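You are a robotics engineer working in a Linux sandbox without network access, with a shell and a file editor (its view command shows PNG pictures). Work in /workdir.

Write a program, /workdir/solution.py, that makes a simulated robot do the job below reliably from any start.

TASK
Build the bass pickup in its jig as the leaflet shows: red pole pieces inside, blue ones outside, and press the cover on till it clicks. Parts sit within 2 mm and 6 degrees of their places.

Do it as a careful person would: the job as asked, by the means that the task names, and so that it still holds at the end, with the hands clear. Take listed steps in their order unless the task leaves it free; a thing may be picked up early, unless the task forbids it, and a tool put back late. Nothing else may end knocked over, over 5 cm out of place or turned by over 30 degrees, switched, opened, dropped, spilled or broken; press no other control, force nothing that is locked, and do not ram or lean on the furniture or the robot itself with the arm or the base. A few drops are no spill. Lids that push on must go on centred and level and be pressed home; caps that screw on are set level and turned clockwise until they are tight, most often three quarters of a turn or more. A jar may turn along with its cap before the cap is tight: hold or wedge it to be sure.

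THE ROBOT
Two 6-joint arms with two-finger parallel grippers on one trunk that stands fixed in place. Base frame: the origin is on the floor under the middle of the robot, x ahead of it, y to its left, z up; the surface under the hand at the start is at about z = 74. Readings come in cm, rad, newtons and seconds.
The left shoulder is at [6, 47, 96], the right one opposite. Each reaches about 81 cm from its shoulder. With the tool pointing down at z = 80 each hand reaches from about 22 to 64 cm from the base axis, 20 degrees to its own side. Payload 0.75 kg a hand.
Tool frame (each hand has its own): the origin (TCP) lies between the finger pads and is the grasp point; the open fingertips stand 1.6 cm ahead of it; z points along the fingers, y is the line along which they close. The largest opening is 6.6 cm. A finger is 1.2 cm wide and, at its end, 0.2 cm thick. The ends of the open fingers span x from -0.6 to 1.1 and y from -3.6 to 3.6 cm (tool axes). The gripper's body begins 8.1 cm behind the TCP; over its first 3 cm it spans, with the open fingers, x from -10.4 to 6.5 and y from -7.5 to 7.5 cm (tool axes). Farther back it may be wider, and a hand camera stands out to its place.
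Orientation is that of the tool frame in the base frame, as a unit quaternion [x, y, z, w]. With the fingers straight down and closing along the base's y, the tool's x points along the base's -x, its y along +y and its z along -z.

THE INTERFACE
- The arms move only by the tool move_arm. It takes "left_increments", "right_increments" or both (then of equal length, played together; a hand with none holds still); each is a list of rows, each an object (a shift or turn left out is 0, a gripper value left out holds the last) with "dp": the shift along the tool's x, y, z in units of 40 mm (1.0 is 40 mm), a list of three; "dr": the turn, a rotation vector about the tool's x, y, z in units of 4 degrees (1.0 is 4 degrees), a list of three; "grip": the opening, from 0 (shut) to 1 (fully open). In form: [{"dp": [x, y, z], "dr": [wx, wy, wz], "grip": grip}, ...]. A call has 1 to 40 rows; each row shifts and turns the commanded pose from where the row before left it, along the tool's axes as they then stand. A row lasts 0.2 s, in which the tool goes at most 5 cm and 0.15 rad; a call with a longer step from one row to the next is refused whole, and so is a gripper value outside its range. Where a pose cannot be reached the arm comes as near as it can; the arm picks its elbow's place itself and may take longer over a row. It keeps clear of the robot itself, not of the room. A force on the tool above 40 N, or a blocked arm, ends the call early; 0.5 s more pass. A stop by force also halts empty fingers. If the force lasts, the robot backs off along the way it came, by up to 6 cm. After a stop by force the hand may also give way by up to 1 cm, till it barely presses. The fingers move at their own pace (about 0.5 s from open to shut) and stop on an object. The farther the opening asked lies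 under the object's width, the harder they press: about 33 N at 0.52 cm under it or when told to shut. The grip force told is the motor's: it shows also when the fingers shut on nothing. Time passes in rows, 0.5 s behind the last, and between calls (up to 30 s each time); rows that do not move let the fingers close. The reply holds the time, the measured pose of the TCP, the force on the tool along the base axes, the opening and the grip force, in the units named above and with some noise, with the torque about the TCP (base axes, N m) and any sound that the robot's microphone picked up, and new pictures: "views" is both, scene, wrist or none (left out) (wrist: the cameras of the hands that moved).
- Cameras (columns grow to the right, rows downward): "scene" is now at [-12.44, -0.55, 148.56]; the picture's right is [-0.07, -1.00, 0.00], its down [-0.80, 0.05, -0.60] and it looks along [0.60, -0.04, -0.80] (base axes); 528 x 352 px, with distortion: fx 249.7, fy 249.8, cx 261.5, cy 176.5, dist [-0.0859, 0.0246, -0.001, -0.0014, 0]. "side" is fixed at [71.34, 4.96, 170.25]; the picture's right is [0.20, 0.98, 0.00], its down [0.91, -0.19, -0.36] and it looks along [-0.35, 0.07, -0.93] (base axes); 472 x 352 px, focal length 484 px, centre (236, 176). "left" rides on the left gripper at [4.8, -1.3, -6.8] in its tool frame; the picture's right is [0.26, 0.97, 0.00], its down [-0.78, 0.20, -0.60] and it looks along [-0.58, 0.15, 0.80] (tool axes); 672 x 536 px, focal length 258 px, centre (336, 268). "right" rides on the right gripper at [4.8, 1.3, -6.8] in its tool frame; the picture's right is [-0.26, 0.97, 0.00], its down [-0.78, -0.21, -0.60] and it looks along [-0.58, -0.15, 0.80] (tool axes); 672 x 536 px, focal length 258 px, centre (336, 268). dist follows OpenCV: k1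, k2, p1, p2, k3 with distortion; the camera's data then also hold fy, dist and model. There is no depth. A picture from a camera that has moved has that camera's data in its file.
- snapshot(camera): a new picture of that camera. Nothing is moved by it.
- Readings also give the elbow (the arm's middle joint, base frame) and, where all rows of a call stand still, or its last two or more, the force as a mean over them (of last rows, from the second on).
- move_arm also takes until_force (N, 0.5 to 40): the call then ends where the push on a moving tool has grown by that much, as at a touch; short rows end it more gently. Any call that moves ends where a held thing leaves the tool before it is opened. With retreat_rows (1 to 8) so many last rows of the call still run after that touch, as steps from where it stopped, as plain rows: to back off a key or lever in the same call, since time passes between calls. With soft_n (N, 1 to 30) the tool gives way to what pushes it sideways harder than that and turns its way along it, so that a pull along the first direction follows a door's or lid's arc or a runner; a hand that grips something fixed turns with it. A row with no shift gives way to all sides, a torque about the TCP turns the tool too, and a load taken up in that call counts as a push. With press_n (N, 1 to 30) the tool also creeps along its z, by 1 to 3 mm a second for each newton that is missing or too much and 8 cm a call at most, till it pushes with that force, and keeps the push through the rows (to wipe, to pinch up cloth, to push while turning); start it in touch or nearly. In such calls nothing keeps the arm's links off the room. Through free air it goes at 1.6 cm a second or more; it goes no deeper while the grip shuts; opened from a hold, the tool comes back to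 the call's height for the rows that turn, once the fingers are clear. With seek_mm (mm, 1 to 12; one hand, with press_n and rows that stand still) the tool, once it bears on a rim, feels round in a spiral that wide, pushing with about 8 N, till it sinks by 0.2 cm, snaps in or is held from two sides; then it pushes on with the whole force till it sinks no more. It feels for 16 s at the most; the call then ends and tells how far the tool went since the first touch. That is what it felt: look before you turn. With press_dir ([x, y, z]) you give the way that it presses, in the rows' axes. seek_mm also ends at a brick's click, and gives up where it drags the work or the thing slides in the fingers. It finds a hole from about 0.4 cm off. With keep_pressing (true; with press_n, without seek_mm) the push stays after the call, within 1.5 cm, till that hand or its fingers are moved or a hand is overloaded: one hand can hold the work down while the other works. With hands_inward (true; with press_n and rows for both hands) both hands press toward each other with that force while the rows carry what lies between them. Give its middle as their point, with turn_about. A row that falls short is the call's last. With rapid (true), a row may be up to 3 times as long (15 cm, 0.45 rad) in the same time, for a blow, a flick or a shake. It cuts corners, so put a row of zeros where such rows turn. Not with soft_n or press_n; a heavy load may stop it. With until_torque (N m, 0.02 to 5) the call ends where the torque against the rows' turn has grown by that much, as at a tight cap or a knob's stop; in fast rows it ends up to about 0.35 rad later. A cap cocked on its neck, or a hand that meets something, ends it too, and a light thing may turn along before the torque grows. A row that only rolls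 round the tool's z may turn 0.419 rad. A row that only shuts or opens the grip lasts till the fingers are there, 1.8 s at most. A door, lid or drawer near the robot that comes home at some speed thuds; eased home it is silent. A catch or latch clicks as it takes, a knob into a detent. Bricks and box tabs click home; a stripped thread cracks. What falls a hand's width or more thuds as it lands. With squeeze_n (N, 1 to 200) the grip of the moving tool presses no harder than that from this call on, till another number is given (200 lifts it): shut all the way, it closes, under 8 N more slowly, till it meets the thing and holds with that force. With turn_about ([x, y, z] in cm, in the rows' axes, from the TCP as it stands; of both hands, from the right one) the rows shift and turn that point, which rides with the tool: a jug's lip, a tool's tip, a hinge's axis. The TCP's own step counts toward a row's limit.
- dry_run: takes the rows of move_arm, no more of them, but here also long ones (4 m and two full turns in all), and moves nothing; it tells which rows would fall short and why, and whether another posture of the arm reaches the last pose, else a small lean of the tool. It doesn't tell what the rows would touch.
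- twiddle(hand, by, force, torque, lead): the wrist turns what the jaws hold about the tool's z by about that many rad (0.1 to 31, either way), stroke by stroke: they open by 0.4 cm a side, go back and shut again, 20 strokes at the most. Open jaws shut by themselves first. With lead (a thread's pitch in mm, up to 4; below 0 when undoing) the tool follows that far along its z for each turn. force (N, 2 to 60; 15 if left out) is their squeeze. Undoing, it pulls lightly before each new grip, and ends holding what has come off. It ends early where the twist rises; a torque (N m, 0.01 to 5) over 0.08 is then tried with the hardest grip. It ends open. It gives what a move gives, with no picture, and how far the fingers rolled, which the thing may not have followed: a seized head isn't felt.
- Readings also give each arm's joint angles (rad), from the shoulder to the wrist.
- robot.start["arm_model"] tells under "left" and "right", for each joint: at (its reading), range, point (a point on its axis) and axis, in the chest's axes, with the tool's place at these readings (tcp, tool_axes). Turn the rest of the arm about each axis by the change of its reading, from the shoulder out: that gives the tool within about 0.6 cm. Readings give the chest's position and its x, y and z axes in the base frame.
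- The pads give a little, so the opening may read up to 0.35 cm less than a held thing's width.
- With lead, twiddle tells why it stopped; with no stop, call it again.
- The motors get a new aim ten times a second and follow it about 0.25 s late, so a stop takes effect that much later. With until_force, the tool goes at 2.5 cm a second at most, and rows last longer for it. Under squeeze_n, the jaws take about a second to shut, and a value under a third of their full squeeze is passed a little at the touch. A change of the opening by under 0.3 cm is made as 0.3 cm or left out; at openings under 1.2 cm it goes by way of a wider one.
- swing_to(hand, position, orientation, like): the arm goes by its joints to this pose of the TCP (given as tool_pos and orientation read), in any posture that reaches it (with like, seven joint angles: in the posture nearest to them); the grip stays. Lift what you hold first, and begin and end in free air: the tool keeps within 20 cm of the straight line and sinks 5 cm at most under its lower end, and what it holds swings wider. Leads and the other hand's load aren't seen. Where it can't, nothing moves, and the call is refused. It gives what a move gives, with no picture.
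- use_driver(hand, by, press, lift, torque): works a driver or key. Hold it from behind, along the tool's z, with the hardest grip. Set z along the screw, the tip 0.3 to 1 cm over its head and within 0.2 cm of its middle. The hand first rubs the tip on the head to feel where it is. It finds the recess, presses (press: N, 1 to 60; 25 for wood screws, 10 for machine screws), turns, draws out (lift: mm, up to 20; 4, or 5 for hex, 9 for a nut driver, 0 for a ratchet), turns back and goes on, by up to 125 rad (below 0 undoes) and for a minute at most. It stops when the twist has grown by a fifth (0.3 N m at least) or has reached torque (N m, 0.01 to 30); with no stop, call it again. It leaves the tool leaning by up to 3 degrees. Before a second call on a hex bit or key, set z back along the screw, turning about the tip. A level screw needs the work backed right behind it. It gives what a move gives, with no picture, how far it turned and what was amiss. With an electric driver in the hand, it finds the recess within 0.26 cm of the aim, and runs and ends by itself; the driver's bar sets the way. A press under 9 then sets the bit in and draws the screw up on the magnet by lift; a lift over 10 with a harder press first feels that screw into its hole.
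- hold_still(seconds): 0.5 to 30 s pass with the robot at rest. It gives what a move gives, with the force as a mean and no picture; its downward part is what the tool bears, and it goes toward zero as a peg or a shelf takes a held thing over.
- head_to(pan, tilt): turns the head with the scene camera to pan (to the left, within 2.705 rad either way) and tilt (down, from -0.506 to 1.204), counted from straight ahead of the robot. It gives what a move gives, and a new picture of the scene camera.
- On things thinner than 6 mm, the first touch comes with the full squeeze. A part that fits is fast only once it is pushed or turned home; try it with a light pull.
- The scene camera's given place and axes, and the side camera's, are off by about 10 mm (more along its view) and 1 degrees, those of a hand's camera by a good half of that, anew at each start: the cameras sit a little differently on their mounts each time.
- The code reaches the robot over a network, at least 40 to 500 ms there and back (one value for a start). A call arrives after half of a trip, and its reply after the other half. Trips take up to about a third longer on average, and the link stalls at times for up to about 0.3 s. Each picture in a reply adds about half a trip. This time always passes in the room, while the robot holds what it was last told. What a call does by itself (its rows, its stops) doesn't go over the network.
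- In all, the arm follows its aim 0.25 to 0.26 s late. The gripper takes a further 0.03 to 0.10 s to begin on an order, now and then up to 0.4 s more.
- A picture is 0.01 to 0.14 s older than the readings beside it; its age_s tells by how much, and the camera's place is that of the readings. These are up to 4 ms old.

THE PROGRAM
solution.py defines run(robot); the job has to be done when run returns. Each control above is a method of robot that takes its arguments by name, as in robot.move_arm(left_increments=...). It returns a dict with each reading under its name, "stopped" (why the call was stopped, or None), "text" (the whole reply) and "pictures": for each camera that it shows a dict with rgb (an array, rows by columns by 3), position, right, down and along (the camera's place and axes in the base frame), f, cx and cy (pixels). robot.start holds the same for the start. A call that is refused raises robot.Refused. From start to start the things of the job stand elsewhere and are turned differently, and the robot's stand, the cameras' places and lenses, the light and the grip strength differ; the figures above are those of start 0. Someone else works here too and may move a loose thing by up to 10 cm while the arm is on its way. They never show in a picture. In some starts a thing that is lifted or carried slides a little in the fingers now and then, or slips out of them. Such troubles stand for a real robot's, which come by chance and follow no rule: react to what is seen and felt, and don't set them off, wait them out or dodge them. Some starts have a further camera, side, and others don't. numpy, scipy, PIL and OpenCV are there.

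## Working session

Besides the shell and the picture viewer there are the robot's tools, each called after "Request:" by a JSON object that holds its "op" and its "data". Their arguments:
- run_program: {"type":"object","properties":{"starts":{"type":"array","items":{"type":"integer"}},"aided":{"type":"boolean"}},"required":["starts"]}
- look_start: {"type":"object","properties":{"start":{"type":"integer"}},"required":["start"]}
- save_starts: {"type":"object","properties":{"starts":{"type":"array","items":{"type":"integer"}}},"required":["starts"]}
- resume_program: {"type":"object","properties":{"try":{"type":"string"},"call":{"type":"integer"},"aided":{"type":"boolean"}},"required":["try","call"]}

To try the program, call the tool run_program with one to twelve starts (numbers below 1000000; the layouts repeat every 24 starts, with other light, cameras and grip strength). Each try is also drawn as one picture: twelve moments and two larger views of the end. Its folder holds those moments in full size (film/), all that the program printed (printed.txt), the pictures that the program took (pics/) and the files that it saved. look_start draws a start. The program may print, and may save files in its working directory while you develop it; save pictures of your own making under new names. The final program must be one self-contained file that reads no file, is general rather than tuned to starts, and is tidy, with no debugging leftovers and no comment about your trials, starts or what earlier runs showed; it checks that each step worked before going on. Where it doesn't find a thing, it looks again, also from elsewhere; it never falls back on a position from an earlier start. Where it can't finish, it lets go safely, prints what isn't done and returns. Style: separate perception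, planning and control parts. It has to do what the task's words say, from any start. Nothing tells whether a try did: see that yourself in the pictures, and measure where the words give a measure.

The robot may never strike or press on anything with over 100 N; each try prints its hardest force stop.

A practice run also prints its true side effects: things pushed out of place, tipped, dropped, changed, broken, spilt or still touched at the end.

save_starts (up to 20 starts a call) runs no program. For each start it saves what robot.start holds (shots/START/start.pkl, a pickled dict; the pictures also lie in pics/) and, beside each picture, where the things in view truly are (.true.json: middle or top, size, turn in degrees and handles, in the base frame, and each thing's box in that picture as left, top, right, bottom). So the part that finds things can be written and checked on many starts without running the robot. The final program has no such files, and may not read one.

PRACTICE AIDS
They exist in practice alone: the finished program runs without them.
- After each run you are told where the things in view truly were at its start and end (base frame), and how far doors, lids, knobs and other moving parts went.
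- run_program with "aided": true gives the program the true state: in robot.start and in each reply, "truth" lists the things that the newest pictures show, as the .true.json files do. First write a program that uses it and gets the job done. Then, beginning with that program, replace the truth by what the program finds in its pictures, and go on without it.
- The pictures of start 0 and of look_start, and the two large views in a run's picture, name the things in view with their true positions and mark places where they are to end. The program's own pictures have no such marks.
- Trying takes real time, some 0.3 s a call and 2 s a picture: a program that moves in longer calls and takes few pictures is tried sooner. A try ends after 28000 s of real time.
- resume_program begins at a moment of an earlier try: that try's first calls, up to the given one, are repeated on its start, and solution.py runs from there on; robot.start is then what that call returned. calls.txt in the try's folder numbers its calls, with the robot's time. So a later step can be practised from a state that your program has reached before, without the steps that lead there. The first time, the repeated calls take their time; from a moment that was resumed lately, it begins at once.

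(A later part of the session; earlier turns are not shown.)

```bash
cd /workdir && cat src/g_planning.py
```

```text
# ======================================================================================
# Planning
# ======================================================================================

LONGEST_SPAN = 60.0
JOINT_MARGINS = np.array([0.18, 0.025, 0.18, 0.18, 0.18, 0.18])
TRAVEL_HEIGHT = TABLE_Z + 7.0       # of the fingertips
HOVER = 2.5                         # above a grasp

# How far the fingers' lowest corner reaches below the top of a part that they hold.
GRIP_DEPTH = {"black coil": 0.65, "cream coil": 0.42, "cover": 1.0, "red pole": 0.8, "blue pole": 0.8}
GRASP_PLAY, TIGHT_PLAY, RELEASE_PLAY = 1.6, 0.75, 0.55      # the opening beyond a part's width
CAUGHT = 0.38                       # a part that is this far in its seat can only go on down
PRESSING_CORNER = TIP - (TIP_HALF_WIDTH, 0, 0)


def raised(T, height):
    return shift(z=height) @ T


def tip_of(tool):
    return apply(tool, TIP)


@functools.lru_cache(64)
def hand_shape(opening):
    """The hand's bodies, and points on their edges."""
    fingers = finger_solids(opening)
    points = [s.outline(0.3 if s.corners[:, 2].max() > 0 else 1.0) for s in fingers + HAND_BODY]
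    return fingers + HAND_BODY, np.unique(np.vstack(points).round(3), axis=0)


def clearance(tool, opening, obstacles, load=None):
    """The least distance of the hand, and of the points that it carries, from the obstacles."""
    solids, points = hand_shape(round(opening, 1))
    points = apply(tool, points if load is None else np.vstack([points, load]))
    least = 10.0
    for obstacle in obstacles:
        if obstacle.distance(tool[:3, 3]) < 24:
            least = min(least, obstacle.distance(points).min())
        if least < 0:
            break
        if obstacle.distance(tool[:3, 3]) < 12 and obstacle is not TABLE:
            corners = apply(inv(tool), obstacle.corners)
            least = min(least, *(solid.distance(corners).min() for solid in solids))
    return least


def strain(model, tool, tolerance=0.0):
    """How awkward a pose is for an arm; infinite where it is out of reach by over tolerance."""
    span, q = model.chain.span(tool), model.joints_for(tool)
    room = np.min(np.minimum(q - model.chain.low, model.chain.high - q) / JOINT_MARGINS)
    if span > LONGEST_SPAN + tolerance or room < 1 - tolerance or q[4] < 0.22 - 0.1 * tolerance:
        return np.inf
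    return ((max(span - 56.5, 0) / 2) ** 2 + (max(0.55 - q[4], 0) / 0.2) ** 2
            + max(2.6 - room, 0))


def misgiving(model, tool):
    """The extra cost of a pose or a lean like those at which the present step went wrong."""
    return sum(2.5 * np.exp(-norm(untwist(inv(T) @ tool) / (9, 9, 9, 0.2, 0.2, 0.3)) ** 2)
               + 0.4 * np.exp(-((T - tool)[2, 0] / 0.15) ** 2) for T in model.shunned)


def crowding(room):
    """The extra cost of a pose that leaves the hand this little room."""
    return 12 * max(0.45 - room, 0)


def lifted(tool):
    return raised(tool, max(TRAVEL_HEIGHT - tip_of(tool)[2], 0))


def joint_path(stations, step):
    """Joint angles from station to station, no joint turning by more than step at a time."""
    return [a + (b - a) * t for a, b in zip(stations, stations[1:])
            for t in np.linspace(0, 1, int(abs(b - a).max() / step) + 2)[1:]]


def plan_route(model, start, goal, opening, obstacles, load=None):
    """Stations in joint angles from one pose to another, clear of the obstacles, or None."""
    first, last = model.joints_for(lifted(start)), model.joints_for(lifted(goal))
    margin = min(2.0, *(clearance(model.tool(q), opening, obstacles, load) - 0.2
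                        for q in (first, last)))
    halfway = model.tool((first + last) / 2)
    inward = unit((model.chain.shoulder - halfway[:3, 3]) * (1, 1, 0))
    for up, back in ((0, 0), (3, 0), (5, 5), (9, 10), (14, 15), (20, 20)):
        via = (first + last) / 2
        via[:3] = model.joints_for(shift(*(up * UP + back * inward)) @ halfway)[:3]
        stations = [first, via, last] if up else [first, last]
        if all(clearance(model.tool(q), opening, obstacles, load) > margin
               for q in joint_path(stations, 0.07)):
            return stations
    return None


def aimed_at(model, point, heading, lean, distance):
    """The tool pose from which the camera has the point clear of the fingers."""
    spot = apply(model.mount, unit(np.array([0, -0.55, 1.0])) * distance)
    return pose(hand_axes(heading, lean), point) @ shift(*-spot)


def bearing(model, point):
    x, y, _ = point - model.chain.shoulder
    return np.arctan2(y, x)


def plate_view(model, jig, taken, obstacles, margin):
    """The view of the baseplate in the posture that is most unlike those taken so far."""
    rim, options = apply(jig, PLATE.top.points), []
    for turn, lean, distance in itertools.product(range(-165, 180, 30), (-40, -25, 5, 20, 35),
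                                                  (15, 18, 22, 28)):
        tool = aimed_at(model, jig[:3, 3], bearing(model, jig[:3, 3]) + turn * DEG, lean * DEG,
                        distance)
        if strain(model, tool) < 3:
            q = model.joints_for(tool)
            novelty = min([norm((q - other) * (3, 2, 2, 1, 2, 0.5)) for other in taken], default=0)
            options.append((0.06 * distance - novelty, tool))
    for _, tool in sorted(options, key=lambda option: option[0]):
        if (clearance(tool, FULL_OPENING, obstacles) > margin
                and model.camera(tool, FULL_OPENING).sees(rim, margin=margin / 10).mean() > 0.9):
            return tool
    return None


def table_cells():
    cells = np.array([(x, y, TABLE_Z + 1) for x in np.arange(*WORK_AREA[:, 0], 3.0)
                      for y in np.arange(*WORK_AREA[:, 1], 3.0)])
    return cells[on_table(cells, -2)]


def well_seen(camera, points, screens):
    sight = camera.eye - points
    return (camera.sees(points, screens, 0.8) & (norm(sight, axis=1) < 34)
            & (unit(sight)[:, 2] > 0.55))


def search_view(model, cells, weights, bench, random):
    """The worth and the tool pose of the view that shows most of the weighted cells."""
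    options, leaflet = [], bench.fixtures()[:1]
    for cell in random.choice(cells, 14, p=weights / weights.sum()):
        for turn, lean in itertools.product(range(-150, 151, 60), (-40, -25, 5, 20)):
            tool = aimed_at(model, cell, bearing(model, cell) + turn * DEG, lean * DEG, 24)
            if strain(model, tool) < 3 and tip_of(tool)[2] > TRAVEL_HEIGHT + 2:
                seen = well_seen(model.camera(tool, FULL_OPENING), cells, leaflet)
                options.append((weights[seen].sum(), tool))
    for worth, tool in sorted(options, key=lambda option: -option[0]):
        if clearance(tool, FULL_OPENING, bench.obstacles()) > 3:
            return worth, tool
    return 0, None


def seat_view(model, load, seat, bench):
    """The tool pose above a seat from which the held part hides least of the work."""
    above = raised(seat, entry_height(load.name) + 2.4) @ inv(load.T)
    across = unit(above[:3, 1] * (1, 1, 0))
    assembly, options = Assembly(bench.fitted), []
    for a, b in itertools.product((0, -2.5, 2.5, -5, 5), (0, -2.5, 2.5)):
        tool = shift(*(a * across + b * np.cross(UP, across))) @ above
        if strain(model, tool) < 5 and clearance(tool, load.shape.width, bench.obstacles(),
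                                                 load.solid.corners) > 1.0:
            camera = model.camera(tool, load.shape.width)
            points = apply(bench.plate, assembly.edges(apply(inv(bench.plate), camera.eye)).points)
            shown = camera.sees(points, [load.solid.moved(tool)], 0.2).sum()
            options.append((min(shown, 110) - 6 * np.hypot(a, b), tool))
    return max(options, key=lambda option: option[0], default=(0, above))[1]


def inspection_view(model, tool, thing, bench):
    """A pose near the tool's from which the camera sees a fitted part at a slant."""
    rim, options = apply(bench.plate, PLATE.top.points), []
    for offset in itertools.product(range(-9, 10, 3), range(-9, 10, 3), (0, 3)):
        moved = shift(*offset) @ lifted(tool)
        if strain(model, moved) < 3:
            camera = model.camera(moved, FULL_OPENING)
            sight = camera.eye - thing.middle
            shown = 2 * share_shown(camera, thing, []) + camera.sees(rim).mean()
            slant = np.arccos(unit(sight)[2])
            options.append((abs(slant / DEG - 35) / 12 + norm(sight) / 6 - 3 * shown, moved))
    for _, moved in sorted(options, key=lambda option: option[0]):
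        if clearance(moved, FULL_OPENING, bench.obstacles()) > 1.2:
            return moved
    return lifted(tool)


def press_pose(model, point, obstacles):
    """The easiest pose in which the shut fingers' lowest corner is on a point, or None."""
    options = []
    for heading, lean in itertools.product(range(0, 360, 10), range(9, 46, 3)):
        tool = pose(hand_axes(heading * DEG, -lean * DEG), point) @ shift(*-PRESSING_CORNER)
        cost = strain(model, tool) + strain(model, lifted(tool)) / 2 + (lean / 28) ** 2
        if cost < np.inf:
            room = clearance(tool, 0.0, obstacles)
            options.append((cost + crowding(room) + misgiving(model, tool), room, tool))
    return min((option for option in options if option[1] > 0), key=lambda option: option[0],
               default=[None])[-1]


def entry_height(name):
    """How high above its seat a part meets what it has to slip into or over."""
    return PIN_HEIGHT if SHAPES[name] is COIL else COIL.height


def release_height(name):
    """How high above its seat a part is let go, with the fingers clear of the coils' tops."""
    if name in ("black coil", "cover"):
        return 0.12
    return max(GRIP_DEPTH[name] - SHAPES[name].height + COIL.height + 0.2, 0.45)


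def seatings(name, seat, plate):
    """Each pose in which a part can enter its seat, and the height at which to let it go.

    The level one comes first. Tipping a part toward the robot shortens the reach; it is then
    let go as soon as it is caught.
    """
    yield seat, release_height(name)
    for degrees in {COIL: (3, 6, 8), COVER: (2, 4)}.get(SHAPES[name], ()):
        yield (turned_about(seat, seat[:3, 3], np.r_[0, 0, 0, degrees * DEG * plate[:3, 0]]),
               max(release_height(name), entry_height(name) - 2.4 / degrees))


def plan_seating(model, load, seat, bench):
    """The pose and the height at which to let a held part go over its seat, or None."""
    opening, entry = load.shape.width + RELEASE_PLAY, entry_height(load.name)
    for tolerance in (0, 0.5):
        for goal, lowest in seatings(load.name, seat, bench.plate):
            for height in np.arange(lowest - 0.05, entry - 0.17, 0.03):
                tool = raised(goal, height) @ inv(load.T)
                if strain(model, tool, tolerance) == np.inf:
                    break
                if clearance(tool, opening, bench.obstacles()) > 0.04:
                    return goal, height
    return None


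@dataclass(eq=False)
class Grasp:
    """A way to hold a part: the tool's pose in the part's axes."""
    model: ArmModel
    tool: np.ndarray
    cost: float
    skew: float = 0.0               # the shutting fingers turn the part by this much
    play: float = GRASP_PLAY

    @property
    def taking(self):
        """The tool's pose in the part's axes before the fingers shut."""
        return pose(rot_z(self.skew)) @ self.tool

    def opening(self, shape):
        return FULL_OPENING if self.skew else min(shape.width + self.play, FULL_OPENING)


def grasps_of(thing, models):
    """All grasps with the fingers on the part's two sides."""
    shape = thing.shape
    if thing.is_lying:
        yield from lying_grasps(shape, models, (42, 45, 48, 51), (0.6,))
        return
    offsets = (0,) if thing.is_pole else (0, -1, 1, -2, 2, -2.8, 2.8)
    for model, degrees, side, offset in itertools.product(models, range(6, 55, 3), (-1, 1), offsets):
        lean = side * degrees * DEG
        bite = GRIP_DEPTH[thing.name] - TIP_HALF_WIDTH * abs(np.sin(lean))
        tool = pose(hand_axes(0, lean), (offset, 0, shape.height - bite)) @ shift(*-TIP)
        yield Grasp(model, tool, (degrees / 28) ** 2 + (offset / 1.6) ** 2 + (side > 0) * 1.5)


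def lying_grasps(rod, models, angles, bites):
    """Grasps of a lying pole, at these angles to its axis and this far from its top."""
    for model, degrees, side, bite in itertools.product(models, angles, (-1, 1), bites):
        lean = side * degrees * DEG
        offset = side * (0.3 - TIP_HALF_WIDTH * abs(np.cos(lean)))
        tool = pose(hand_axes(0, lean), (offset, 0, rod.height - bite)) @ shift(*-TIP)
        yield Grasp(model, tool, ((degrees - 90) / 28) ** 2 + (bite - 0.9) ** 2 + (side > 0) * 1.5)


def skewed(grasps, thing):
    """Grasps askew to a part's sides, for parts that lie too far away to be taken squarely."""
    skews = {COIL: (12, 20, 28, 36), COVER: (8, 14)}.get(thing.shape, ())
    return [replace(grasp, cost=grasp.cost + (skew / 12) ** 2, skew=side * skew * DEG)
            for grasp in grasps for skew in skews for side in (-1, 1)
            if 0.45 < abs(grasp.tool[0, 2]) < 0.7 and abs(tip_of(grasp.tool)[0]) < 2.5]


def tightened(grasps):
    """The same grasps with the fingers barely open, for parts that have close neighbours."""
    return [replace(grasp, play=TIGHT_PLAY) for grasp in grasps]


def equivalents(T, shape):
    """The poses in which a part looks the same."""
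    turns = 24 if isinstance(shape, Rod) and tilt_of(T) < 45 * DEG else 2
    return [T @ pose(rot_z(2 * np.pi * k / turns)) for k in range(turns)]


class Site:
    """A place where a thing is taken, left or fitted, and the hand's room there."""

    def __init__(self, bench, thing, T, use):
        self.thing, self.shape, self.use = thing, thing.shape, use
        self.poses, self.obstacles = equivalents(T, thing.shape), bench.obstacles(thing)
        self.reached, self.checked = {}, {}

    def tool(self, T, grasp):
        return T @ (grasp.taking if self.use == "take" else grasp.tool)

    def options(self, grasp):
        """The cost and the number of each pose of the part in which the grasp is in reach."""
        if grasp not in self.reached:
            tools = [self.tool(T, grasp) for T in self.poses]
            costs = [strain(grasp.model, tool) for tool in tools]
            self.reached[grasp] = sorted((cost + misgiving(grasp.model, tools[k]), k)
                                         for k, cost in enumerate(costs) if cost < np.inf)
        return self.reached[grasp]

    def room(self, T, grasp):
        """How near the hand, and a part that it turns, come to anything on the way down."""
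        opening = self.shape.width + RELEASE_PLAY if self.use == "fit" else grasp.opening(self.shape)
        tool, swept = self.tool(T, grasp), None
        if grasp.skew and self.use == "take":
            swept = apply(inv(grasp.tool), self.shape.rim[0][::4] + 0.6 * UP)
        return min(clearance(raised(tool, h), opening, self.obstacles, swept)
                   for h in (0, 0.7, 1.5, HOVER, 5))

    def best(self, grasp):
        """The cost and the part's pose of the best approach; crowded ones cost more."""
        if grasp not in self.checked:
            best = np.inf, None
            for cost, k in self.options(grasp):
                T = self.poses[k]
                if cost < best[0] and strain(grasp.model, lifted(self.tool(T, grasp))) < np.inf:
                    room = self.room(T, grasp)
                    cost += crowding(room) if room > 0.03 else np.inf
                    if cost < best[0]:
                        best = cost, T
            self.checked[grasp] = best
        return self.checked[grasp]


@dataclass
class Carry:
    """One pick and place: the grasp, and the part's poses before and after."""
    grasp: Grasp
    source: np.ndarray
    target: np.ndarray
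    cost: float
    thing: Thing
    to_seat: bool


def plan_carry(grasps, source, target):
    """The easiest carry from one site to another, or None."""
    bounds = []
    for grasp in grasps:
        there = target.options(grasp)
        here = source.options(grasp) if there else []
        if here:
            bounds.append((grasp.cost + there[0][0] + here[0][0], grasp))
    best = None
    for bound, grasp in sorted(bounds, key=lambda item: item[0]):
        if best and bound >= best.cost:
            break
        leaving, after = target.best(grasp)
        taking, before = source.best(grasp) if leaving < np.inf else (np.inf, None)
        cost = grasp.cost + taking + leaving
        if cost < (best.cost if best else np.inf):
            best = Carry(grasp, before, after, cost, source.thing, target.use == "fit")
    return best


def free_places(bench, thing):
    """Poses on open table that both hands reach, the roomiest first."""
    spots = np.array([(x, y, TABLE_Z) for x in range(32, 47, 2) for y in range(-12, 13, 3)])
    room = np.min([solid.distance(spots + 0.4 * UP) for solid in bench.screens(thing)], axis=0)
    worth = np.minimum(room - thing.shape.length / 2, 5) - 0.08 * norm(spots[:, :2] - (38, 0), axis=1)
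    for k in np.argsort(-worth)[:12:2]:
        for yaw in (0,) if thing.is_pole else (90, 60, 120, 30, 150, 0):
            T = pose(rot_z(yaw * DEG), spots[k])
            outline = apply(T, thing.shape.solid.outline(0.5) if not thing.is_pole else [(0, 0, 0.5)])
            if min(solid.distance(outline).min() for solid in bench.screens(thing)) > 1.5:
                yield T


def resting_place(bench, model, tool, load):
    """Where to leave a part, however it sits in the fingers: upright if that can be done."""
    grasp, places = Grasp(model, inv(load.T), 0), list(free_places(bench, load))
    for T in places:
        cost, T = Site(bench, load, T, "leave").best(grasp)
        if cost < np.inf:
            return T
    for T in places:
        T = pose((tool @ load.T)[:3, :3], T[:3, 3])
        T = raised(T, TABLE_Z - apply(T, load.shape.solid.corners)[:, 2].min())
        if strain(model, T @ grasp.tool) < np.inf:
            return T
    return None


def plan_relay(bench, thing, grasps, final, target):
    """The cost and the first leg of the easiest way to the seat by way of the open table."""
    source, relays = Site(bench, thing, thing.T, "take"), []
    grasps = [grasp for grasp in grasps if source.options(grasp)]
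    for T in free_places(bench, thing) if grasps else ():
        place = Site(bench, thing, T, "leave")
        first = plan_carry(grasps, source, place)
        second = first and plan_carry(final, place, target)
        if second:
            relays.append((second.cost + 0.5 * first.cost, first))
        if len(relays) >= (1 if thing.is_pole else 5):
            break
    return min(relays, key=lambda relay: relay[0], default=(np.inf, None))


def plan_laying(bench, models, thing):
    """A carry that lays a lying pole on the open table, where it can then be stood up."""
    rod, source = thing.shape, Site(bench, thing, thing.T, "take")
    wide = list(lying_grasps(rod, models, range(45, 136, 15), (0.9, 0.5, 1.3, 0.2, 1.6)))
    grasps = ([grasp for grasp in wide if source.best(grasp)[0] < np.inf]
              or [grasp for grasp in tightened(wide) if source.best(grasp)[0] < np.inf])
    raising = list(grasps_of(thing, models))
    for T in free_places(bench, thing) if grasps else ():
        upright, options = Site(bench, thing, T, "leave"), []
        for yaw in range(0, 360, 30):
            lying = T @ pose(rot_z(yaw * DEG) @ rot_y(np.pi / 2), rod.radius * UP)
            place = Site(bench, thing, lying @ shift(z=-rod.height / 2), "leave")
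            first = plan_carry(grasps, source, place)
            second = first and plan_carry(raising, place, upright)
            if second:
                options.append((first.cost + second.cost, first))
        if options:
            return min(options, key=lambda option: option[0])[1]
    return None


def plan_way(bench, models, things, T):
    """The next carry that brings one of some like things to T, or to where that is easier."""
    name = things[0].name
    target = Site(bench, things[0] if len(things) == 1 else Thing(name, T), T, "fit")
    final = [grasp for grasp in grasps_of(Thing(name, T), models)
             if grasp.tool[0, 2] < 0 and target.options(grasp)]
    direct = [plan_carry(final, Site(bench, thing, thing.T, "take"), target)
              for thing in things if tilt_of(thing.T) < 25 * DEG]
    best = min(filter(None, direct), key=lambda carry: carry.cost, default=None)
    if not final or best and (best.cost < 8 or best.thing.moves):
        return best
    for thing in sorted(things, key=lambda thing: thing.moves):
        grasps = list(grasps_of(thing, models))
        cost, carry = plan_relay(bench, thing, grasps, final, target)
        for others in (skewed(grasps, thing), tightened(grasps)):
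            if not carry and not best:
                cost, carry = plan_relay(bench, thing, others, final, target)
        if not carry and not best and thing.is_lying:
            carry = plan_laying(bench, models, thing)
        if carry and (best is None or cost < best.cost):
            return carry
    return best


def plan_step(bench, models, name, seat):
    """The next carry for a step of the leaflet, or None."""
    things = [thing for thing in bench.loose if thing.name == name]
    for T, height in seatings(name, bench.plate @ seat, bench.plate) if things else ():
        carry = plan_way(bench, models, things, raised(T, height))
        if carry:
            return carry
    return None


def plan_clearing(bench, models):
    """A carry that brings out a pole that the filled jig would put out of reach, or None."""
    filled = Solid.box((-4.3, 4.3), (-2.3, 2.3), (0, 2.1)).moved(bench.jig)
    for thing in bench.loose:
        if thing.is_pole and not thing.moves and filled.distance(thing.middle) < 16:
            grasps = list(grasps_of(thing, models))
            later = Site(bench, thing, thing.T, "take")
            later.obstacles.append(filled)
            if all(later.best(grasp)[0] > 5 for grasp in grasps):
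                source = Site(bench, thing, thing.T, "take")
                for T in free_places(bench, thing):
                    carry = plan_carry(grasps, source, Site(bench, thing, T, "leave"))
                    if carry:
                        return carry
    return None
```

```bash
cd /workdir && cat src/h_control.py
```

```text
# ======================================================================================
# Control
# ======================================================================================

HARDEST_PRESS = 31.0        # N; one more step stays under the robot's force stop


class Trouble(Exception):
    """A step did not work out."""


class Slipped(Trouble):
    """The part has left the fingers."""


class Missing(Trouble):
    """No part of the kind that is needed was found in reach."""


def stride(a, b):
    """The step between two poses, as a share of what one row may do."""
    step = untwist(inv(a) @ b)
    return max(norm(step[:3]) / 4.5, norm(step[3:]) / 0.147)


class Arm:
    """Moves one arm so that its tool truly gets where it is sent.

    A joint rests while its command lies within a band round its reading. The command is
    therefore put at the band's edge, on the side to which the joint is to turn.
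    """

    def __init__(self, robot, side):
        self.robot, self.side = robot, side
        self.model = ArmModel(robot.start, side)
        self.chain = self.model.chain
        self.command = self.chain.at_start
        self.drift = np.zeros(6)        # of the bands' middles from where they are expected
        self.sinking = 0.0              # the shoulder's lead when it was last seen going down
        self.load = None                # the part in the fingers, in tool axes
        self.clicked = False
        self.note(robot.start)

    def note(self, reply):
        self.reply = reply
        turn = Rotation.from_quat(reply[self.side + "_orientation"]).as_matrix()
        self.q = self.chain.inverse(pose(turn, reply[self.side + "_tool_pos"]))
        self.opening = reply[self.side + "_gripper_width"]
        self.force = norm(reply[self.side + "_contact_force"])
        self.clicked |= bool(re.search("heard:.*(snap|click)", reply.get("text", "")))

    @property
    def tool(self):
        return self.model.tool(self.q)

    def band(self, q):
        """The middle and half the width of each joint's band."""
        lever = self.chain.gravity_levers(q)[0]
        return (np.array([0, 16 - 30 * lever, 2, 0, -2, 0]) / 1000,
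                np.array([3, 6 + 11 * abs(lever), 6, 2, 3, 2]) / 1000)

    def row_to(self, T):
        step, self.command = untwist(inv(self.command) @ T), T
        return {"dp": (step[:3] / 4).tolist(), "dr": (step[3:] / (4 * DEG)).round(6).tolist()}

    def rows_to(self, aim):
        """As few rows as will take the command to these joint angles."""
        start = self.chain.inverse(self.command)
        for count in itertools.count(1):
            poses = [self.chain.forward(q) for q in np.linspace(start, aim, count + 1)[1:]]
            if all(stride(a, b) < 1 for a, b in zip([self.command] + poses, poses)):
                return [self.row_to(T) for T in poses]

    def send(self, rows):
        for first in range(0, len(rows), 40):
            self.note(self.robot.move_arm(**{self.side + "_increments": rows[first:first + 40]}))
            stopped, short = self.reply["stopped"], "hand out of reach" in self.reply["text"]
            if short and not stopped:
                self.swing_up()
            if stopped or short:
                self.command = self.chain.forward(self.q)
            if self.load and not self.holds(self.load):
                name, self.load = self.load.name, None
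                raise Slipped(f"the {name} slipped out of the fingers")
            if stopped or short:
                raise Trouble(stopped or f"the {self.side} hand fell short of its aim")

    def swing_up(self):
        """A row that falls short leaves the command unknown; after a swing it is the reading."""
        T = raised(self.chain.forward(self.q), 1.5)
        with contextlib.suppress(self.robot.Refused):
            self.note(self.robot.swing_to(
                hand=self.side, position=T[:3, 3].tolist(),
                orientation=Rotation.from_matrix(T[:3, :3]).as_quat().tolist(),
                like=self.reply[self.side + "_joint angles"]))

    def holds(self, thing):
        return -PAD_GIVE - 0.1 < self.opening - thing.shape.width < 0.25 + 0.6 * (not thing.is_pole)

    def follow(self, path, opening=None):
        """Runs through a list of joint readings, taking up each joint's slack first."""
        rows, here, sense = [], self.q, np.zeros(6)

        def aim(q):
            middle, half = self.band(q)
            return q + middle + half * sense

        for q in path:
            last, sense = sense, np.where(abs(q - here) > 0.002, np.sign(q - here), sense)
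            if sense[1] != last[1]:
                rows += self.rows_to(aim(here))
            rows += self.rows_to(aim(q))
            here = q
        if opening is not None:
            rows[0]["grip"] = float(np.clip(opening / FULL_OPENING, 0, 1))
        self.drift = np.zeros(6)
        self.send(rows + [{"dp": [0, 0, 0]}])

    def straight(self, start, goal, step):
        """Joint readings along a straight line."""
        count = int(norm((goal - start)[:3, 3]) / step) + 1
        middle = tip_of(start)
        change = np.r_[tip_of(goal) - middle, untwist(goal @ inv(start))[3:]]
        return [self.model.joints_for(turned_about(start, middle, change * t))
                for t in np.linspace(0, 1, count + 1)[1:]]

    def slide(self, goal, step=0.6):
        self.follow(self.straight(self.tool, goal, step))

    def approach(self, goal, opening=None):
        """Comes down to the goal from straight above, so that the shoulder ends up sinking."""
        above = raised(goal, 1.5)
        self.follow(self.straight(self.tool, above, 0.6) + self.straight(above, goal, 0.3), opening)
        self.sinking = (self.chain.inverse(self.command) - self.q)[1]

    def travel(self, goal, obstacles, opening=None):
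        """Goes up, across and down to the goal."""
        widest, load = max(self.opening, opening or 0), self.load and self.load.solid.corners
        stations = plan_route(self.model, self.tool, goal, widest, obstacles, load)
        if stations is None:
            raise Trouble(f"no free way for the {self.side} hand")
        across = stations[:1]
        for q, ahead in itertools.pairwise(joint_path(stations, 0.015)):
            if stride(*map(self.chain.forward, (across[-1], ahead))) > 0.85:
                across.append(q)
        self.follow(self.straight(self.tool, lifted(self.tool), 1.2)[:-1] + across + stations[-1:]
                    + self.straight(lifted(goal), goal, 0.8), opening)

    def push(self, way, step=0.15):
        """Shifts the command without turning it."""
        count = int(norm(way) / step) + 1
        self.send([self.row_to(shift(*np.divide(way, count)) @ self.command) for _ in range(count)])

    def nudge(self, held, goal, down):
        """One small step that keeps a pose, given in tool axes, plumb over the goal.

        The shoulder, which has the widest band, only ever lowers the hand. Of the other
        joints, those are turned that gain most for the slack that they must take up.
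        """
        scale = np.array([0.025, 0.025, 0.15, 0.012, 0.012, 0.006])

        def error(q):
            T = self.model.tool(q) @ held
            return np.r_[(T - goal)[:3, 3], untwist(T @ inv(goal))[3:]] / scale

        aim = self.chain.inverse(self.command)
        middle, half = self.band(self.q)
        half, lead = 0.7 * half, aim - self.q - middle
        if abs(lead).max() > 0.08:
            raise Trouble(f"the {self.side} hand is held up")
        self.drift = np.clip(self.drift, lead - half, lead + half)
        miss, J = jacobian(error, self.q)
        sink = -down / (J[2, 1] * scale[2])
        miss = (0.8 * miss + J[:, 1] * sink) * (1, 1, 0, 1, 1, 1)
        options = []
        for moving in itertools.product((0, 1), [0], *[(0, 1)] * 4):
            K = J * moving
            turn = -np.linalg.solve(K.T @ K + np.eye(6) / 0.02 ** 2, K.T @ miss)
            slack = np.sign(turn) * half - lead + self.drift
            cost = norm(miss + K @ turn) ** 2 + norm(turn / 0.02) ** 2 + 0.5 * sum(moving)
            options.append((cost + norm(slack * moving / 0.012) ** 2, turn + slack))
        step = min(options, key=lambda option: option[0])[1]
        step[1] = self.q[1] + self.sinking + sink - aim[1]
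        self.send(self.rows_to(aim + step))

    def lower(self, held, goal, stop, entry=None, rubs=12):
        """Brings a pose, given in tool axes, down the plumb line till it is stop above the goal.

        Where it is held up at the entry, it is rubbed lightly round the line.
        Gives the height that it got to.
        """
        heights, rub = [], 0
        for _ in range(30 + rubs):
            miss = (self.tool @ held - goal)[:3, 3]
            heights.append(miss[2])
            above = miss[2] - (stop if entry is None else entry)
            stalled = len(heights) > 3 and heights[-4] - miss[2] < 0.1
            if miss[2] < stop + 0.05 or rub >= rubs:
                break
            if above < -CAUGHT and stalled:
                rub += 4
                self.nudge(held, goal, 0.3)
            elif above < 0.25 and (stalled or rub and above > -0.25):
                rub += 1
                reach, angle = 0.03 * np.sqrt(rub) * (entry is not None), 2.4 * rub
                self.nudge(held, shift(reach * np.cos(angle), reach * np.sin(angle)) @ goal,
                           0.25 + 0.01 * rub)
            elif above < -0.25 or above < 0.5 and norm(miss[:2]) < (0.1 if entry is None else 0.05):
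                self.push(-np.clip(miss[2] - stop, 0.08, 0.14) * UP)
            else:
                self.nudge(held, goal, np.clip(0.22 * above, 0.08, 0.4) + 0.15 * stalled)
        return heights[-1]

    @property
    def inward(self):
        return unit((self.chain.shoulder - self.tool[:3, 3]) * (1, 1, 0))

    def bear_down(self, depth):
        """Presses on what the fingers touch till it clicks, or the command is depth beyond it.

        The loaded arm gives way upward and outward, so the command goes down and inward.
        """
        way, steps = 0.6 * (0.3 * self.inward - UP), 0
        while steps * 0.6 < depth and not self.clicked and self.force < HARDEST_PRESS:
            self.push(way, 0.2)
            steps += 1
        self.push(-steps * way, 0.6)

    def grip(self, opening):
        self.send([{"grip": float(np.clip(opening / FULL_OPENING, 0, 1))}])

    def look(self):
        picture = self.robot.snapshot(camera=self.side)["pictures"][self.side]
        view = self.model.view(picture, self.opening + (PAD_GIVE if self.load else 0))
        self.q = view.q
        return view
```

```bash
cd /workdir && cat src/i_task.py; cat full.py; cat devlib.py
```

```text
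# ======================================================================================
# The job
# ======================================================================================

# Where a part is aimed, attempt by attempt: toward the shoulder and to the side of its seat.
AIMS = ((0, 0), (0.04, 0), (0.1, 0), (0.05, 0.07), (0.05, -0.07))

# Look by look: the height under which a part counts as home, and else where along it and how
# deep it is pressed. The cover is home when it clicks; only the last look goes by its height.
LIGHT_PRESSES = ((0.27, (0, 0.6)), (0.34, (0, 1.8)), (0.41, None))
COVER_PRESSES = ((-np.inf, (0, 5)), (-np.inf, (1.9, 6)), (-np.inf, (-1.9, 6)), (0.02, None))


class Builder:
    """Works through the leaflet's steps with one hand at a time."""

    def __init__(self, robot):
        self.arms = [Arm(robot, side) for side in ("left", "right")]
        self.bench = Bench()
        self.active = None
        self.last_seen = None           # where a part was when it got lost
        self.random = np.random.default_rng(0)

    def park(self, arm):
        side = np.sign(arm.chain.shoulder[1])
        arm.travel(pose(hand_axes(-0.3 * side, 0), (30, 42 * side, TABLE_Z + 26)),
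                   self.bench.obstacles())

    def use(self, arm):
        if self.active not in (None, arm):
            self.park(self.active)
        self.active = arm

    def calibrate(self, arm):
        """Looks at the bare baseplate in many postures; gives the pictures."""
        bench, taken, pictures = self.bench, [], []
        self.use(arm)
        for count in range(16):
            if bench.jig is None:
                point = np.array([54.0, 5.0 + (0, 12, -12, 24)[count % 4], TABLE_Z])
                tool = aimed_at(arm.model, point, bearing(arm.model, point) + 0.3, 25 * DEG,
                                30 + count // 4 * 2)
            else:
                tool = plate_view(arm.model, bench.jig, taken, bench.obstacles(),
                                  6 if bench.calibration.agreeing(arm.model) < 3 else 3)
            if tool is None:
                break
            arm.travel(tool, bench.obstacles(), FULL_OPENING)
            view = arm.look()
            taken.append(view.q)
            pictures.append(view.picture)
            fit = find_plate(view, bench.jig)
            if fit is not None:
                bench.calibration.add(arm.model, view, fit)
                if bench.calibration.agreeing(arm.model) >= 9:
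                    break
        if bench.jig is None or bench.calibration.agreeing(arm.model) < 5:
            raise Trouble(f"the {arm.side} camera did not find the baseplate")
        return pictures

    def survey(self):
        """Calibrates both arms, then finds the leaflet, the rack and the parts."""
        bench = self.bench
        self.park(self.arms[1])
        pictures = [(arm.model, picture) for arm in self.arms for picture in self.calibrate(arm)]
        bench.plate = bench.jig
        bench.find_fixtures([model.view(picture, FULL_OPENING) for model, picture in pictures])
        self.search()

    def search(self):
        """Looks over the table, first where a part got lost, till all parts are found."""
        bench, cells, near = self.bench, table_cells(), self.last_seen
        weights = 1.0 * (bench.fixtures()[0].distance(cells) > 0)
        if near is not None:
            weights *= 0.04 + np.exp(-(norm((cells - near)[:, :2], axis=1) / 11) ** 2)
        for count in range(16):
            if not bench.missing() and (bench.leaflet is not None or bench.fitted or count > 7):
                break
            options = [(*search_view(arm.model, cells, weights, bench, self.random), arm)
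                       for arm in self.arms]
            _, tool, arm = max(options, key=lambda o: o[0] * (1.6 if o[2] is self.active else 1))
            if tool is not None:
                self.use(arm)
                arm.travel(tool, bench.obstacles(), FULL_OPENING)
                view = arm.look()
                bench.find_fixtures([view])
                bench.remeasure(view)
                bench.discover(view, anywhere=near is not None or count > 7)
                weights[well_seen(view, cells, bench.screens())] *= 0.25
        self.last_seen = None

    def locate(self, arm, thing, grasp, views):
        """Measures a thing under the hand, and makes sure that the grasp still fits it."""
        bench, planned = self.bench, thing.T
        views.append(arm.look())
        bench.loose.remove(thing)
        T = measure_loose(views, thing, bench.screens())
        if T is None:
            self.last_seen = thing.middle
            raise Trouble(f"the {thing.name} is not where it was")
        thing.T = min(equivalents(T, thing.shape), key=lambda T: norm(T - planned))
        thing.seen_from = norm(thing.middle - views[-1].eye)
        if len(views) == 1:
            bench.remeasure(views[0], [thing.solid])
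        bench.loose.append(thing)
        tool = thing.T @ grasp.taking
        if (turn_between(planned, thing.T) > 20 * DEG
                or strain(arm.model, tool, 0.5) == np.inf
                or clearance(tool, grasp.opening(thing.shape), bench.obstacles(thing)) < -0.05):
            raise Trouble(f"the {thing.name} needs another grasp")

    def take(self, arm, carry):
        """Picks a thing up."""
        bench, thing, grasp = self.bench, carry.thing, carry.grasp
        thing.T, opening, views = carry.source, grasp.opening(thing.shape), []
        arm.travel(lifted(thing.T @ grasp.taking), bench.obstacles(),
                   min(opening + 1.2, FULL_OPENING))
        self.locate(arm, thing, grasp, views)
        arm.approach(raised(thing.T @ grasp.taking, HOVER), opening)
        self.locate(arm, thing, grasp, views)
        arm.lower(inv(grasp.taking), thing.T, 0.05, rubs=3)
        arm.grip(0)
        bench.loose.remove(thing)
        if not arm.holds(thing):
            self.last_seen = thing.middle
            arm.grip(opening)
            raise Trouble(f"the fingers did not close on the {thing.name}")
        held = inv(grasp.tool)
        held[::2, 3] = (inv(arm.tool) @ thing.T)[::2, 3]
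        arm.load = Thing(thing.name, held, moves=thing.moves)
        arm.slide(lifted(arm.tool))

    def check_load(self, arm):
        """Measures the part in the fingers; gives the picture, and whether it was seen."""
        view = arm.look()
        held = self.bench.measure_held(view, arm.load)
        if held is not None:
            arm.load.T = held
        return view, held is not None

    def let_go(self, arm, play):
        load, arm.load = arm.load, None
        arm.grip(arm.opening + play + 0.1)
        arm.slide(lifted(arm.tool))

    def set_down(self, arm, T):
        """Leaves the held part on the table."""
        bench, load = self.bench, arm.load
        arm.travel(raised(T, 3) @ inv(load.T), bench.obstacles())
        planned = load.T
        self.check_load(arm)
        if turn_between(planned, load.T) > 10 * DEG:
            raise Trouble(f"the {load.name} has turned in the fingers")
        arm.approach(raised(T, 1.2) @ inv(load.T))
        arm.lower(load.T, T, -0.1, rubs=1)
        load.moves += 1
        bench.loose.append(load.moved(arm.tool))
        self.let_go(arm, GRASP_PLAY)

    def free_hand(self):
        """Puts away what a hand still holds after a mishap."""
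        arm = self.active
        if arm and arm.load:
            arm.slide(lifted(arm.tool))
            self.check_load(arm)
            T = resting_place(self.bench, arm.model, arm.tool, arm.load)
            if T is None:
                raise Trouble(f"there is no place to leave the {arm.load.name}")
            self.set_down(arm, T)

    def looks_caught(self, arm, goal, in_doubt):
        """Whether the picture, too, has the held part in its seat."""
        if not self.check_load(arm)[1]:
            return in_doubt
        T = inv(goal) @ arm.tool @ arm.load.T
        return (norm(T[:2, 3]) < 0.45 and T[2, 3] < entry_height(arm.load.name) - 0.1
                and tilt_of(T) < (15 if arm.load.is_pole else 5) * DEG)

    def insert(self, arm, seat):
        """Lowers the held part into its seat, given in the plate's axes, and lets go."""
        bench, load, entry = self.bench, arm.load, entry_height(arm.load.name)
        taken = load.T
        for attempt, (inward, aside) in enumerate(AIMS):
            tool = seat_view(arm.model, load, bench.plate @ seat, bench)
            if attempt:
                arm.slide(raised(arm.tool, 2.4), 0.4)
                arm.slide(tool)
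            else:
                arm.travel(tool, bench.obstacles())
            view, seen = self.check_load(arm)
            screens = [load.solid.moved(view.tool)]
            bench.measure_plate(view, screens)
            seating = plan_seating(arm.model, load, bench.measure_seat(view, seat, screens), bench)
            if not seen or seating is None or turn_between(taken, load.T) > 15 * DEG:
                raise Trouble(f"the {load.name} sits badly in the fingers")
            goal, stop = seating
            goal = shift(*inward * arm.inward + aside * np.cross(UP, arm.inward)) @ goal
            arm.approach(raised(goal, entry + 1.1) @ inv(load.T))
            if (arm.lower(load.T, goal, stop, entry) < max(stop + 0.1, entry - CAUGHT)
                    and self.looks_caught(arm, goal, attempt > 0 or not load.is_pole)):
                self.let_go(arm, RELEASE_PLAY)
                return
            if turn_between(taken, load.T) > 15 * DEG:
                break
        raise Trouble(f"the {load.name} does not go in")

    def press(self, arm, thing, along, depth):
        """Presses on a part's top with the shut fingers."""
        bench, point = self.bench, apply(thing.T, (along, 0, thing.shape.height))
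        obstacles = [solid for solid in bench.obstacles() if solid.top > point[2] - 0.1]
        tool = press_pose(arm.model, point, obstacles)
        if tool is not None:
            arm.travel(lifted(tool), bench.obstacles(), 0.0)
            arm.approach(raised(tool, 1.2))
            contact = pose(None, point)
            arm.lower(inv(tool) @ contact, contact, 0.0, rubs=1)
            arm.bear_down(depth)
            arm.slide(lifted(arm.tool))

    def inspect(self, arm, part, tool):
        """A part that was put on its seat as it is seen there, and how high it sits."""
        bench, thing = self.bench, part.moved(self.bench.plate)
        arm.travel(inspection_view(arm.model, tool, thing, bench), bench.obstacles(), FULL_OPENING)
        view = arm.look()
        bench.measure_plate(view, [thing.solid])
        T = bench.measure_fitted(view, part)
        if T is None:
            return None, np.inf
        ends = np.outer((-0.3, 0.3), (part.shape.length, 0, 0))
        return Thing(part.name, T), apply(T, ends)[:, 2].max() - bench.plate[2, 3]

    def bring_home(self, arm, part, tool):
        """Checks a part that was put on its seat, and presses it if need be; tells if it is home."""
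        snaps = part.name == "cover"
        for low_enough, press in COVER_PRESSES if snaps else LIGHT_PRESSES:
            if snaps and arm.clicked:
                return True
            thing, height = self.inspect(arm, part, tool)
            if height < low_enough:
                return True
            if press is None or height > (0.55 if snaps else entry_height(part.name) - 0.25):
                self.bench.loose += [thing] if thing else []
                return False
            self.press(arm, thing, *press)

    def move_part(self, name, seat):
        """One pick and place toward a step; gives the tool's pose at the seat if it ended there."""
        bench = self.bench
        self.free_hand()
        self.search()
        models = [arm.model for arm in self.arms]
        carry = (not bench.fitted and plan_clearing(bench, models)
                 or plan_step(bench, models, name, seat))
        if carry is None:
            bench.loose = [thing for thing in bench.loose if thing.name != name]
            raise Missing(f"no {name} is in reach")
        arm = next(arm for arm in self.arms if arm.model is carry.grasp.model)
        self.use(arm)
        self.take(arm, carry)
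        if not carry.to_seat:
            self.set_down(arm, carry.target)
            return None
        arm.clicked = False
        try:
            self.insert(arm, pose(rot_z(yaw_of(inv(bench.plate) @ carry.target)), seat[:3, 3]))
        except Trouble:
            if arm.load or norm((arm.tool - bench.plate @ seat)[:2, 3]) > 4:
                raise
        return carry.target @ carry.grasp.tool

    def do_step(self, name, seat):
        """Fits one part, trying again after every mishap."""
        part, tool, patience = Thing(name, seat), None, 14
        for arm in self.arms:
            arm.model.shunned = []
        while patience > 0:
            patience -= 1
            try:
                tool = self.move_part(name, seat) if tool is None else tool
                if tool is not None:
                    if self.bring_home(self.active, part, tool):
                        self.bench.fitted.append(part)
                        return
                    tool, self.last_seen = None, self.bench.plate[:3, 3]
                    print(f"Trying again: the {name} is not on its seat.")
            except Trouble as trouble:
                print(f"Trying again: {trouble}.")
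                if isinstance(trouble, Missing):
                    patience -= 3
                elif isinstance(trouble, Slipped):
                    self.last_seen = tip_of(self.active.tool)
                else:
                    self.active.model.shunned.append(self.active.tool)
        raise Trouble(f"the {name} could not be fitted")

    def withdraw(self):
        """Leaves both hands empty and clear of the work."""
        for _ in range(3):
            try:
                self.free_hand()
                if self.active:
                    self.park(self.active)
                return
            except Trouble as trouble:
                print(f"While withdrawing: {trouble}.")


def run(robot):
    builder = Builder(robot)
    try:
        builder.survey()
        for name, seat in STEPS:
            builder.do_step(name, seat)
        print("The pickup is built and its cover has clicked home.")
    except (Trouble, robot.Refused) as trouble:
        left = [name for name, _ in STEPS[len(builder.bench.fitted):]]
        print(f"Stopped: {trouble}. Not fitted: {', '.join(left)}.")
    builder.withdraw()
_run=run
def run(robot):
    import resource
    try: _run(robot)
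    except Exception: P(traceback.format_exc());raise
    finally:
        P('END',N(),time.strftime('%X'),'cpu %.0f mem %.0f'%(time.process_time(),resource.getrusage(0).ru_maxrss/1000));finish()

import pickle,json,glob,os,time,traceback
np.set_printoptions(precision=2,suppress=True,linewidth=220,floatmode='fixed')
_out=open('dev.txt','w')
def P(*a): _out.write(' '.join(map(str,a))+'\n');_out.flush()
class Counting:
    def __init__(s,robot,n=0): s.r=robot;s.n=n;s.start=robot.start;s.Refused=robot.Refused;s.log=[]
    def __getattr__(s,k):
        f=getattr(s.r,k)
        def g(**kw):
            s.n+=1;r=f(**kw)
            s.log.append((s.n,k,kw,{a:b for a,b in r.items() if a not in('pictures',)}))
            if r.get('stopped'): P('  STOP',s.n,r['stopped'])
            for l in r.get('text','').split('\n'):
                if 'out of reach' in l or l and not l.startswith(('hardest','left','right','time_s','chest','head pan','Shown','pict','stops so far','stopped in')) and k!='snapshot': P('  TEXT',s.n,l[:260])
            return r
        return g
def bgr(p): return np.ascontiguousarray(np.clip(p['rgb'] if isinstance(p,dict) else p.rgb,0,255).astype(np.uint8)[...,::-1])
def gam(i,g=0.55): return (255*(i/255.)**g).astype(np.uint8)
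def overlay(v,items,size=240,pad=12,g=.7,text='',screens=()):
    U=[]
    for sh,T in items:
        e=sh.edges(apply(inv(T),v.eye));P_=apply(T,e.points);U.append((v.project(P_),v.sees(P_,screens)))
    u=np.clip(U[0][0],0,v.size);c=(u.min(0)+u.max(0))/2;s=size/(np.ptp(u,axis=0).max()+2*pad)
    A=np.array([[s,0,size/2-s*c[0]],[0,s,size/2-s*c[1]]]);im=gam(cv2.warpAffine(bgr(v),A,(size,size),flags=cv2.INTER_CUBIC),g)
    for k,(u,ok) in enumerate(U):
        for p in (u[ok]-c)*s+size/2: cv2.circle(im,(int(p[0]*16),int(p[1]*16)),11,[(0,255,0),(255,255,0),(255,0,255)][min(k,2)],-1,cv2.LINE_AA,4)
    cv2.putText(im,text,(3,14),0,.45,(0,255,255));return im
SHEET=[]
def sheet(name='sheet.png',cols=8):
    if SHEET:
        n=-len(SHEET)%cols;L=SHEET+[SHEET[0]*0]*n
        cv2.imwrite(name,np.vstack([np.hstack(L[i:i+cols]) for i in range(0,len(L),cols)]))
def rel(T,S):
    if T is None: return 'None'
    e=untwist(inv(S)@T);return '[%.1f %.1f %.1f|%.1f %.1f %.1f]'%(*e[:3]*10,*e[3:]/DEG)
def tt(t): return t and (t.name,t.T,t.seen_from,t.moves)
def save_state(B,tag):
    b=B.bench;r=B.arms[0].robot
    pickle.dump(dict(n=r.n,start={**r.start,'pictures':{k:{**v,'rgb':np.zeros(v['rgb'].shape[:2]+(0,))} for k,v in r.start['pictures'].items()}},arms={a.side:(a.model.x,a.command,a.drift,{k:v for k,v in a.reply.items() if k!='pictures'},a.sinking,tt(a.load)) for a in B.arms},jig=b.jig,plate=b.plate,leaflet=b.leaflet,rack=b.rack,
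      loose=[tt(t) for t in b.loose],fitted=[tt(t) for t in b.fitted],active=B.active and B.active.side,last_seen=B.last_seen),open('state_%s.pkl'%tag,'wb'));P('checkpoint',tag,'t=%.0f'%(B.active.reply['time_s'] if B.active else 0),time.strftime('%X'))
def load_state(robot,path):
    S=pickle.load(open(path,'rb'));robot=Counting(robot,S['n']);robot.start=S['start'];B=Builder(robot);b=B.bench
    for a in B.arms:
        a.model.x,a.command,a.drift,r,a.sinking,l=S['arms'][a.side];a.note(r);a.load=l and Thing(*l)
        if a.side==S['active']: B.active=a
    b.calibration.jig,b.plate,b.leaflet,b.rack=S['jig'],S['plate'],S['leaflet'],S['rack'];b.loose=[Thing(*t) for t in S['loose']];b.fitted=[Thing(*t) for t in S['fitted']]
    B.last_seen=S.get('last_seen');return B
def hook(owner,name):
    def deco(w):
        if isinstance(owner,dict):
            f=owner[name];owner[name]=lambda *a,**k:w(f,*a,**k)
        else:
            f=getattr(owner,name);setattr(owner,name,lambda *a,**k:w(f,*a,**k))
        return w
    return deco
G=globals();CUR={}
def N(): return CUR['B'].arms[0].robot.n
def show_map(b): return ' '.join('%s(%.1f,%.1f%s)'%(t.name[:3]+t.name[-4],*t.T[:2,3],',L' if t.is_lying else '') for t in b.loose)
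@hook(Builder,'__init__')
def _(f,B,robot): CUR['B']=B;f(B,robot if isinstance(robot,Counting) else Counting(robot))
@hook(Builder,'calibrate')
def _(f,B,a):
    r=f(B,a);c=B.bench.calibration;P('cal',a.side,len(r),a.model.x[:6]/DEG,c.jig[:3,3],'%.1f'%(yaw_of(c.jig)/DEG),norm(c.misses(c.jig),axis=1).round().astype(int)[-len(r):]);return r
@hook(Builder,'search')
def _(f,B,*a,**k):
    m=B.bench.missing();n=N();f(B,*a,**k)
    if m: b=B.bench;P('search',len(m),'calls',n,N(),'missing',b.missing(),show_map(b),'leaflet',b.leaflet is not None and b.leaflet[:2,3],'rack',b.rack is not None and b.rack[:2,3])
def print(*a): P('PRINT',N(),*a)
@hook(Builder,'move_part')
def _(f,B,name,seat): save_state(B,str(N()));return f(B,name,seat)
@hook(Builder,'locate')
def _(f,B,arm,thing,grasp,views):
    T=thing.T;n=len(B.bench.loose)
    try: f(B,arm,thing,grasp,views)
    except Trouble:
        if views: SHEET.append(overlay(views[-1],[(thing.shape,thing.T)],text='%d LOCATE'%N(),pad=40))
        raise
    finally:
        if norm((T-thing.T)[:3,3])>.4 or n!=len(B.bench.loose): P('  located',N(),rel(thing.T,T),show_map(B.bench) if n!=len(B.bench.loose) else '')
@hook(Arm,'bear_down')
def _(f,a,depth):
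    T=a.tool;o=[];send=a.send;r=unit((T[:3,3]-a.chain.shoulder)*(1,1,0));A=np.array([r,np.cross(UP,r),UP]);n=N()
    def s(rows,**kw): send(rows,**kw);o.append('%.0f,%.0f,%.1f/%.0f,%.0f,%.0f'%(*A@(tip_of(a.tool)-tip_of(T))*10,*A@a.reply[a.side+'_contact_force']))
    a.send=s
    try: return f(a,depth)
    finally: del a.send;P('  bear',n,depth,a.clicked,' '.join(o))
@hook(G,'plan_clearing')
@hook(G,'plan_step')
def _(f,b,models,name='clearing',*seat):
    t=time.time();c=f(b,models,*((name,*seat) if seat else ()))
    if c is None: seat and P('PLAN none',name,show_map(b));return c
    ch=c.grasp.model.chain;P('PLAN',N(),name,c.source[:2,3],'seat' if c.to_seat else c.target[:2,3],'L' if ch.shoulder[1]>0 else 'R','skew %.0f'%(c.grasp.skew/DEG)*(c.grasp.skew!=0),'lean %.0f off %.1f cost %.1f span %.1f %.1f (%.1fs)'%(np.arcsin(c.grasp.tool[0,2])/DEG,tip_of(c.grasp.tool)[0],c.cost,ch.span(c.source@c.grasp.taking),ch.span(c.target@c.grasp.tool),time.time()-t));return c
@hook(G,'plan_seating')
def _(f,m,load,seat,b):
    r=f(m,load,seat,b)
    if r is None or tilt_of(r[0])>.01: P('  seating',r and (tilt_of(r[0])/DEG,r[1]))
    return r
@hook(Bench,'measure_held')
def _(f,b,v,load):
    h=f(b,v,load);P('  held',N(),rel(h,load.T));CUR['held']=(load.shape,v.tool@(load.T if h is None else h))
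    if h is None: SHEET.append(overlay(v,[CUR['held']],text='%d NOT held'%N(),pad=30))
    return h
@hook(Bench,'measure_plate')
def _(f,b,v,screens=()):
    r=f(b,v,screens)
    if not r or norm((b.plate-b.jig)[:3,3])>.15: P('  plate',r,rel(b.plate,b.jig))
    if CUR['B'].active.load: SHEET.append(overlay(v,[(Assembly(b.fitted),b.plate),CUR['held']],text='%d seat'%N()))
    return r
@hook(Bench,'measure_fitted')
def _(f,b,v,part):
    T=f(b,v,part);P('  fitted',N(),part.name,rel(T,b.plate@part.T));SHEET.append(overlay(v,[(part.shape,b.plate@part.T if T is None else T)],text='%d fitted'%N(),pad=25));return T
@hook(Arm,'lower')
def _(f,a,held,goal,*k,**kw):
    r=unit((goal[:3,3]-a.chain.shoulder)*(1,1,0));A=np.array([r,np.cross(UP,r),UP]);o=[];n=N();send=a.send;rows=[]
    def pos(): return '%.1f,%.1f,%.1f'%tuple(A@(a.tool@held-goal)[:3,3]*10)
    def s(rows,**kw): send(rows,**kw);o.append(('p' if not any(rows[0]['dr']) else 'n')+pos())
    o.append(pos());a.send=s
    try: return f(a,held,goal,*k,**kw)
    finally: del a.send;P('  lower',n,'%.2f'%k[0],len(o),' '.join(o[1:] if len(k)>1 else o[-1:]))
@hook(Arm,'grip')
def _(f,a,o): f(a,o);o==0 and min(abs(a.opening-w) for w in(.8,2.08,4.87))>.06 and P('  grip',N(),a.opening)
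def finish():
    sheet();pickle.dump(CUR['B'].arms[0].robot.log,open('log.pkl','wb'))
```

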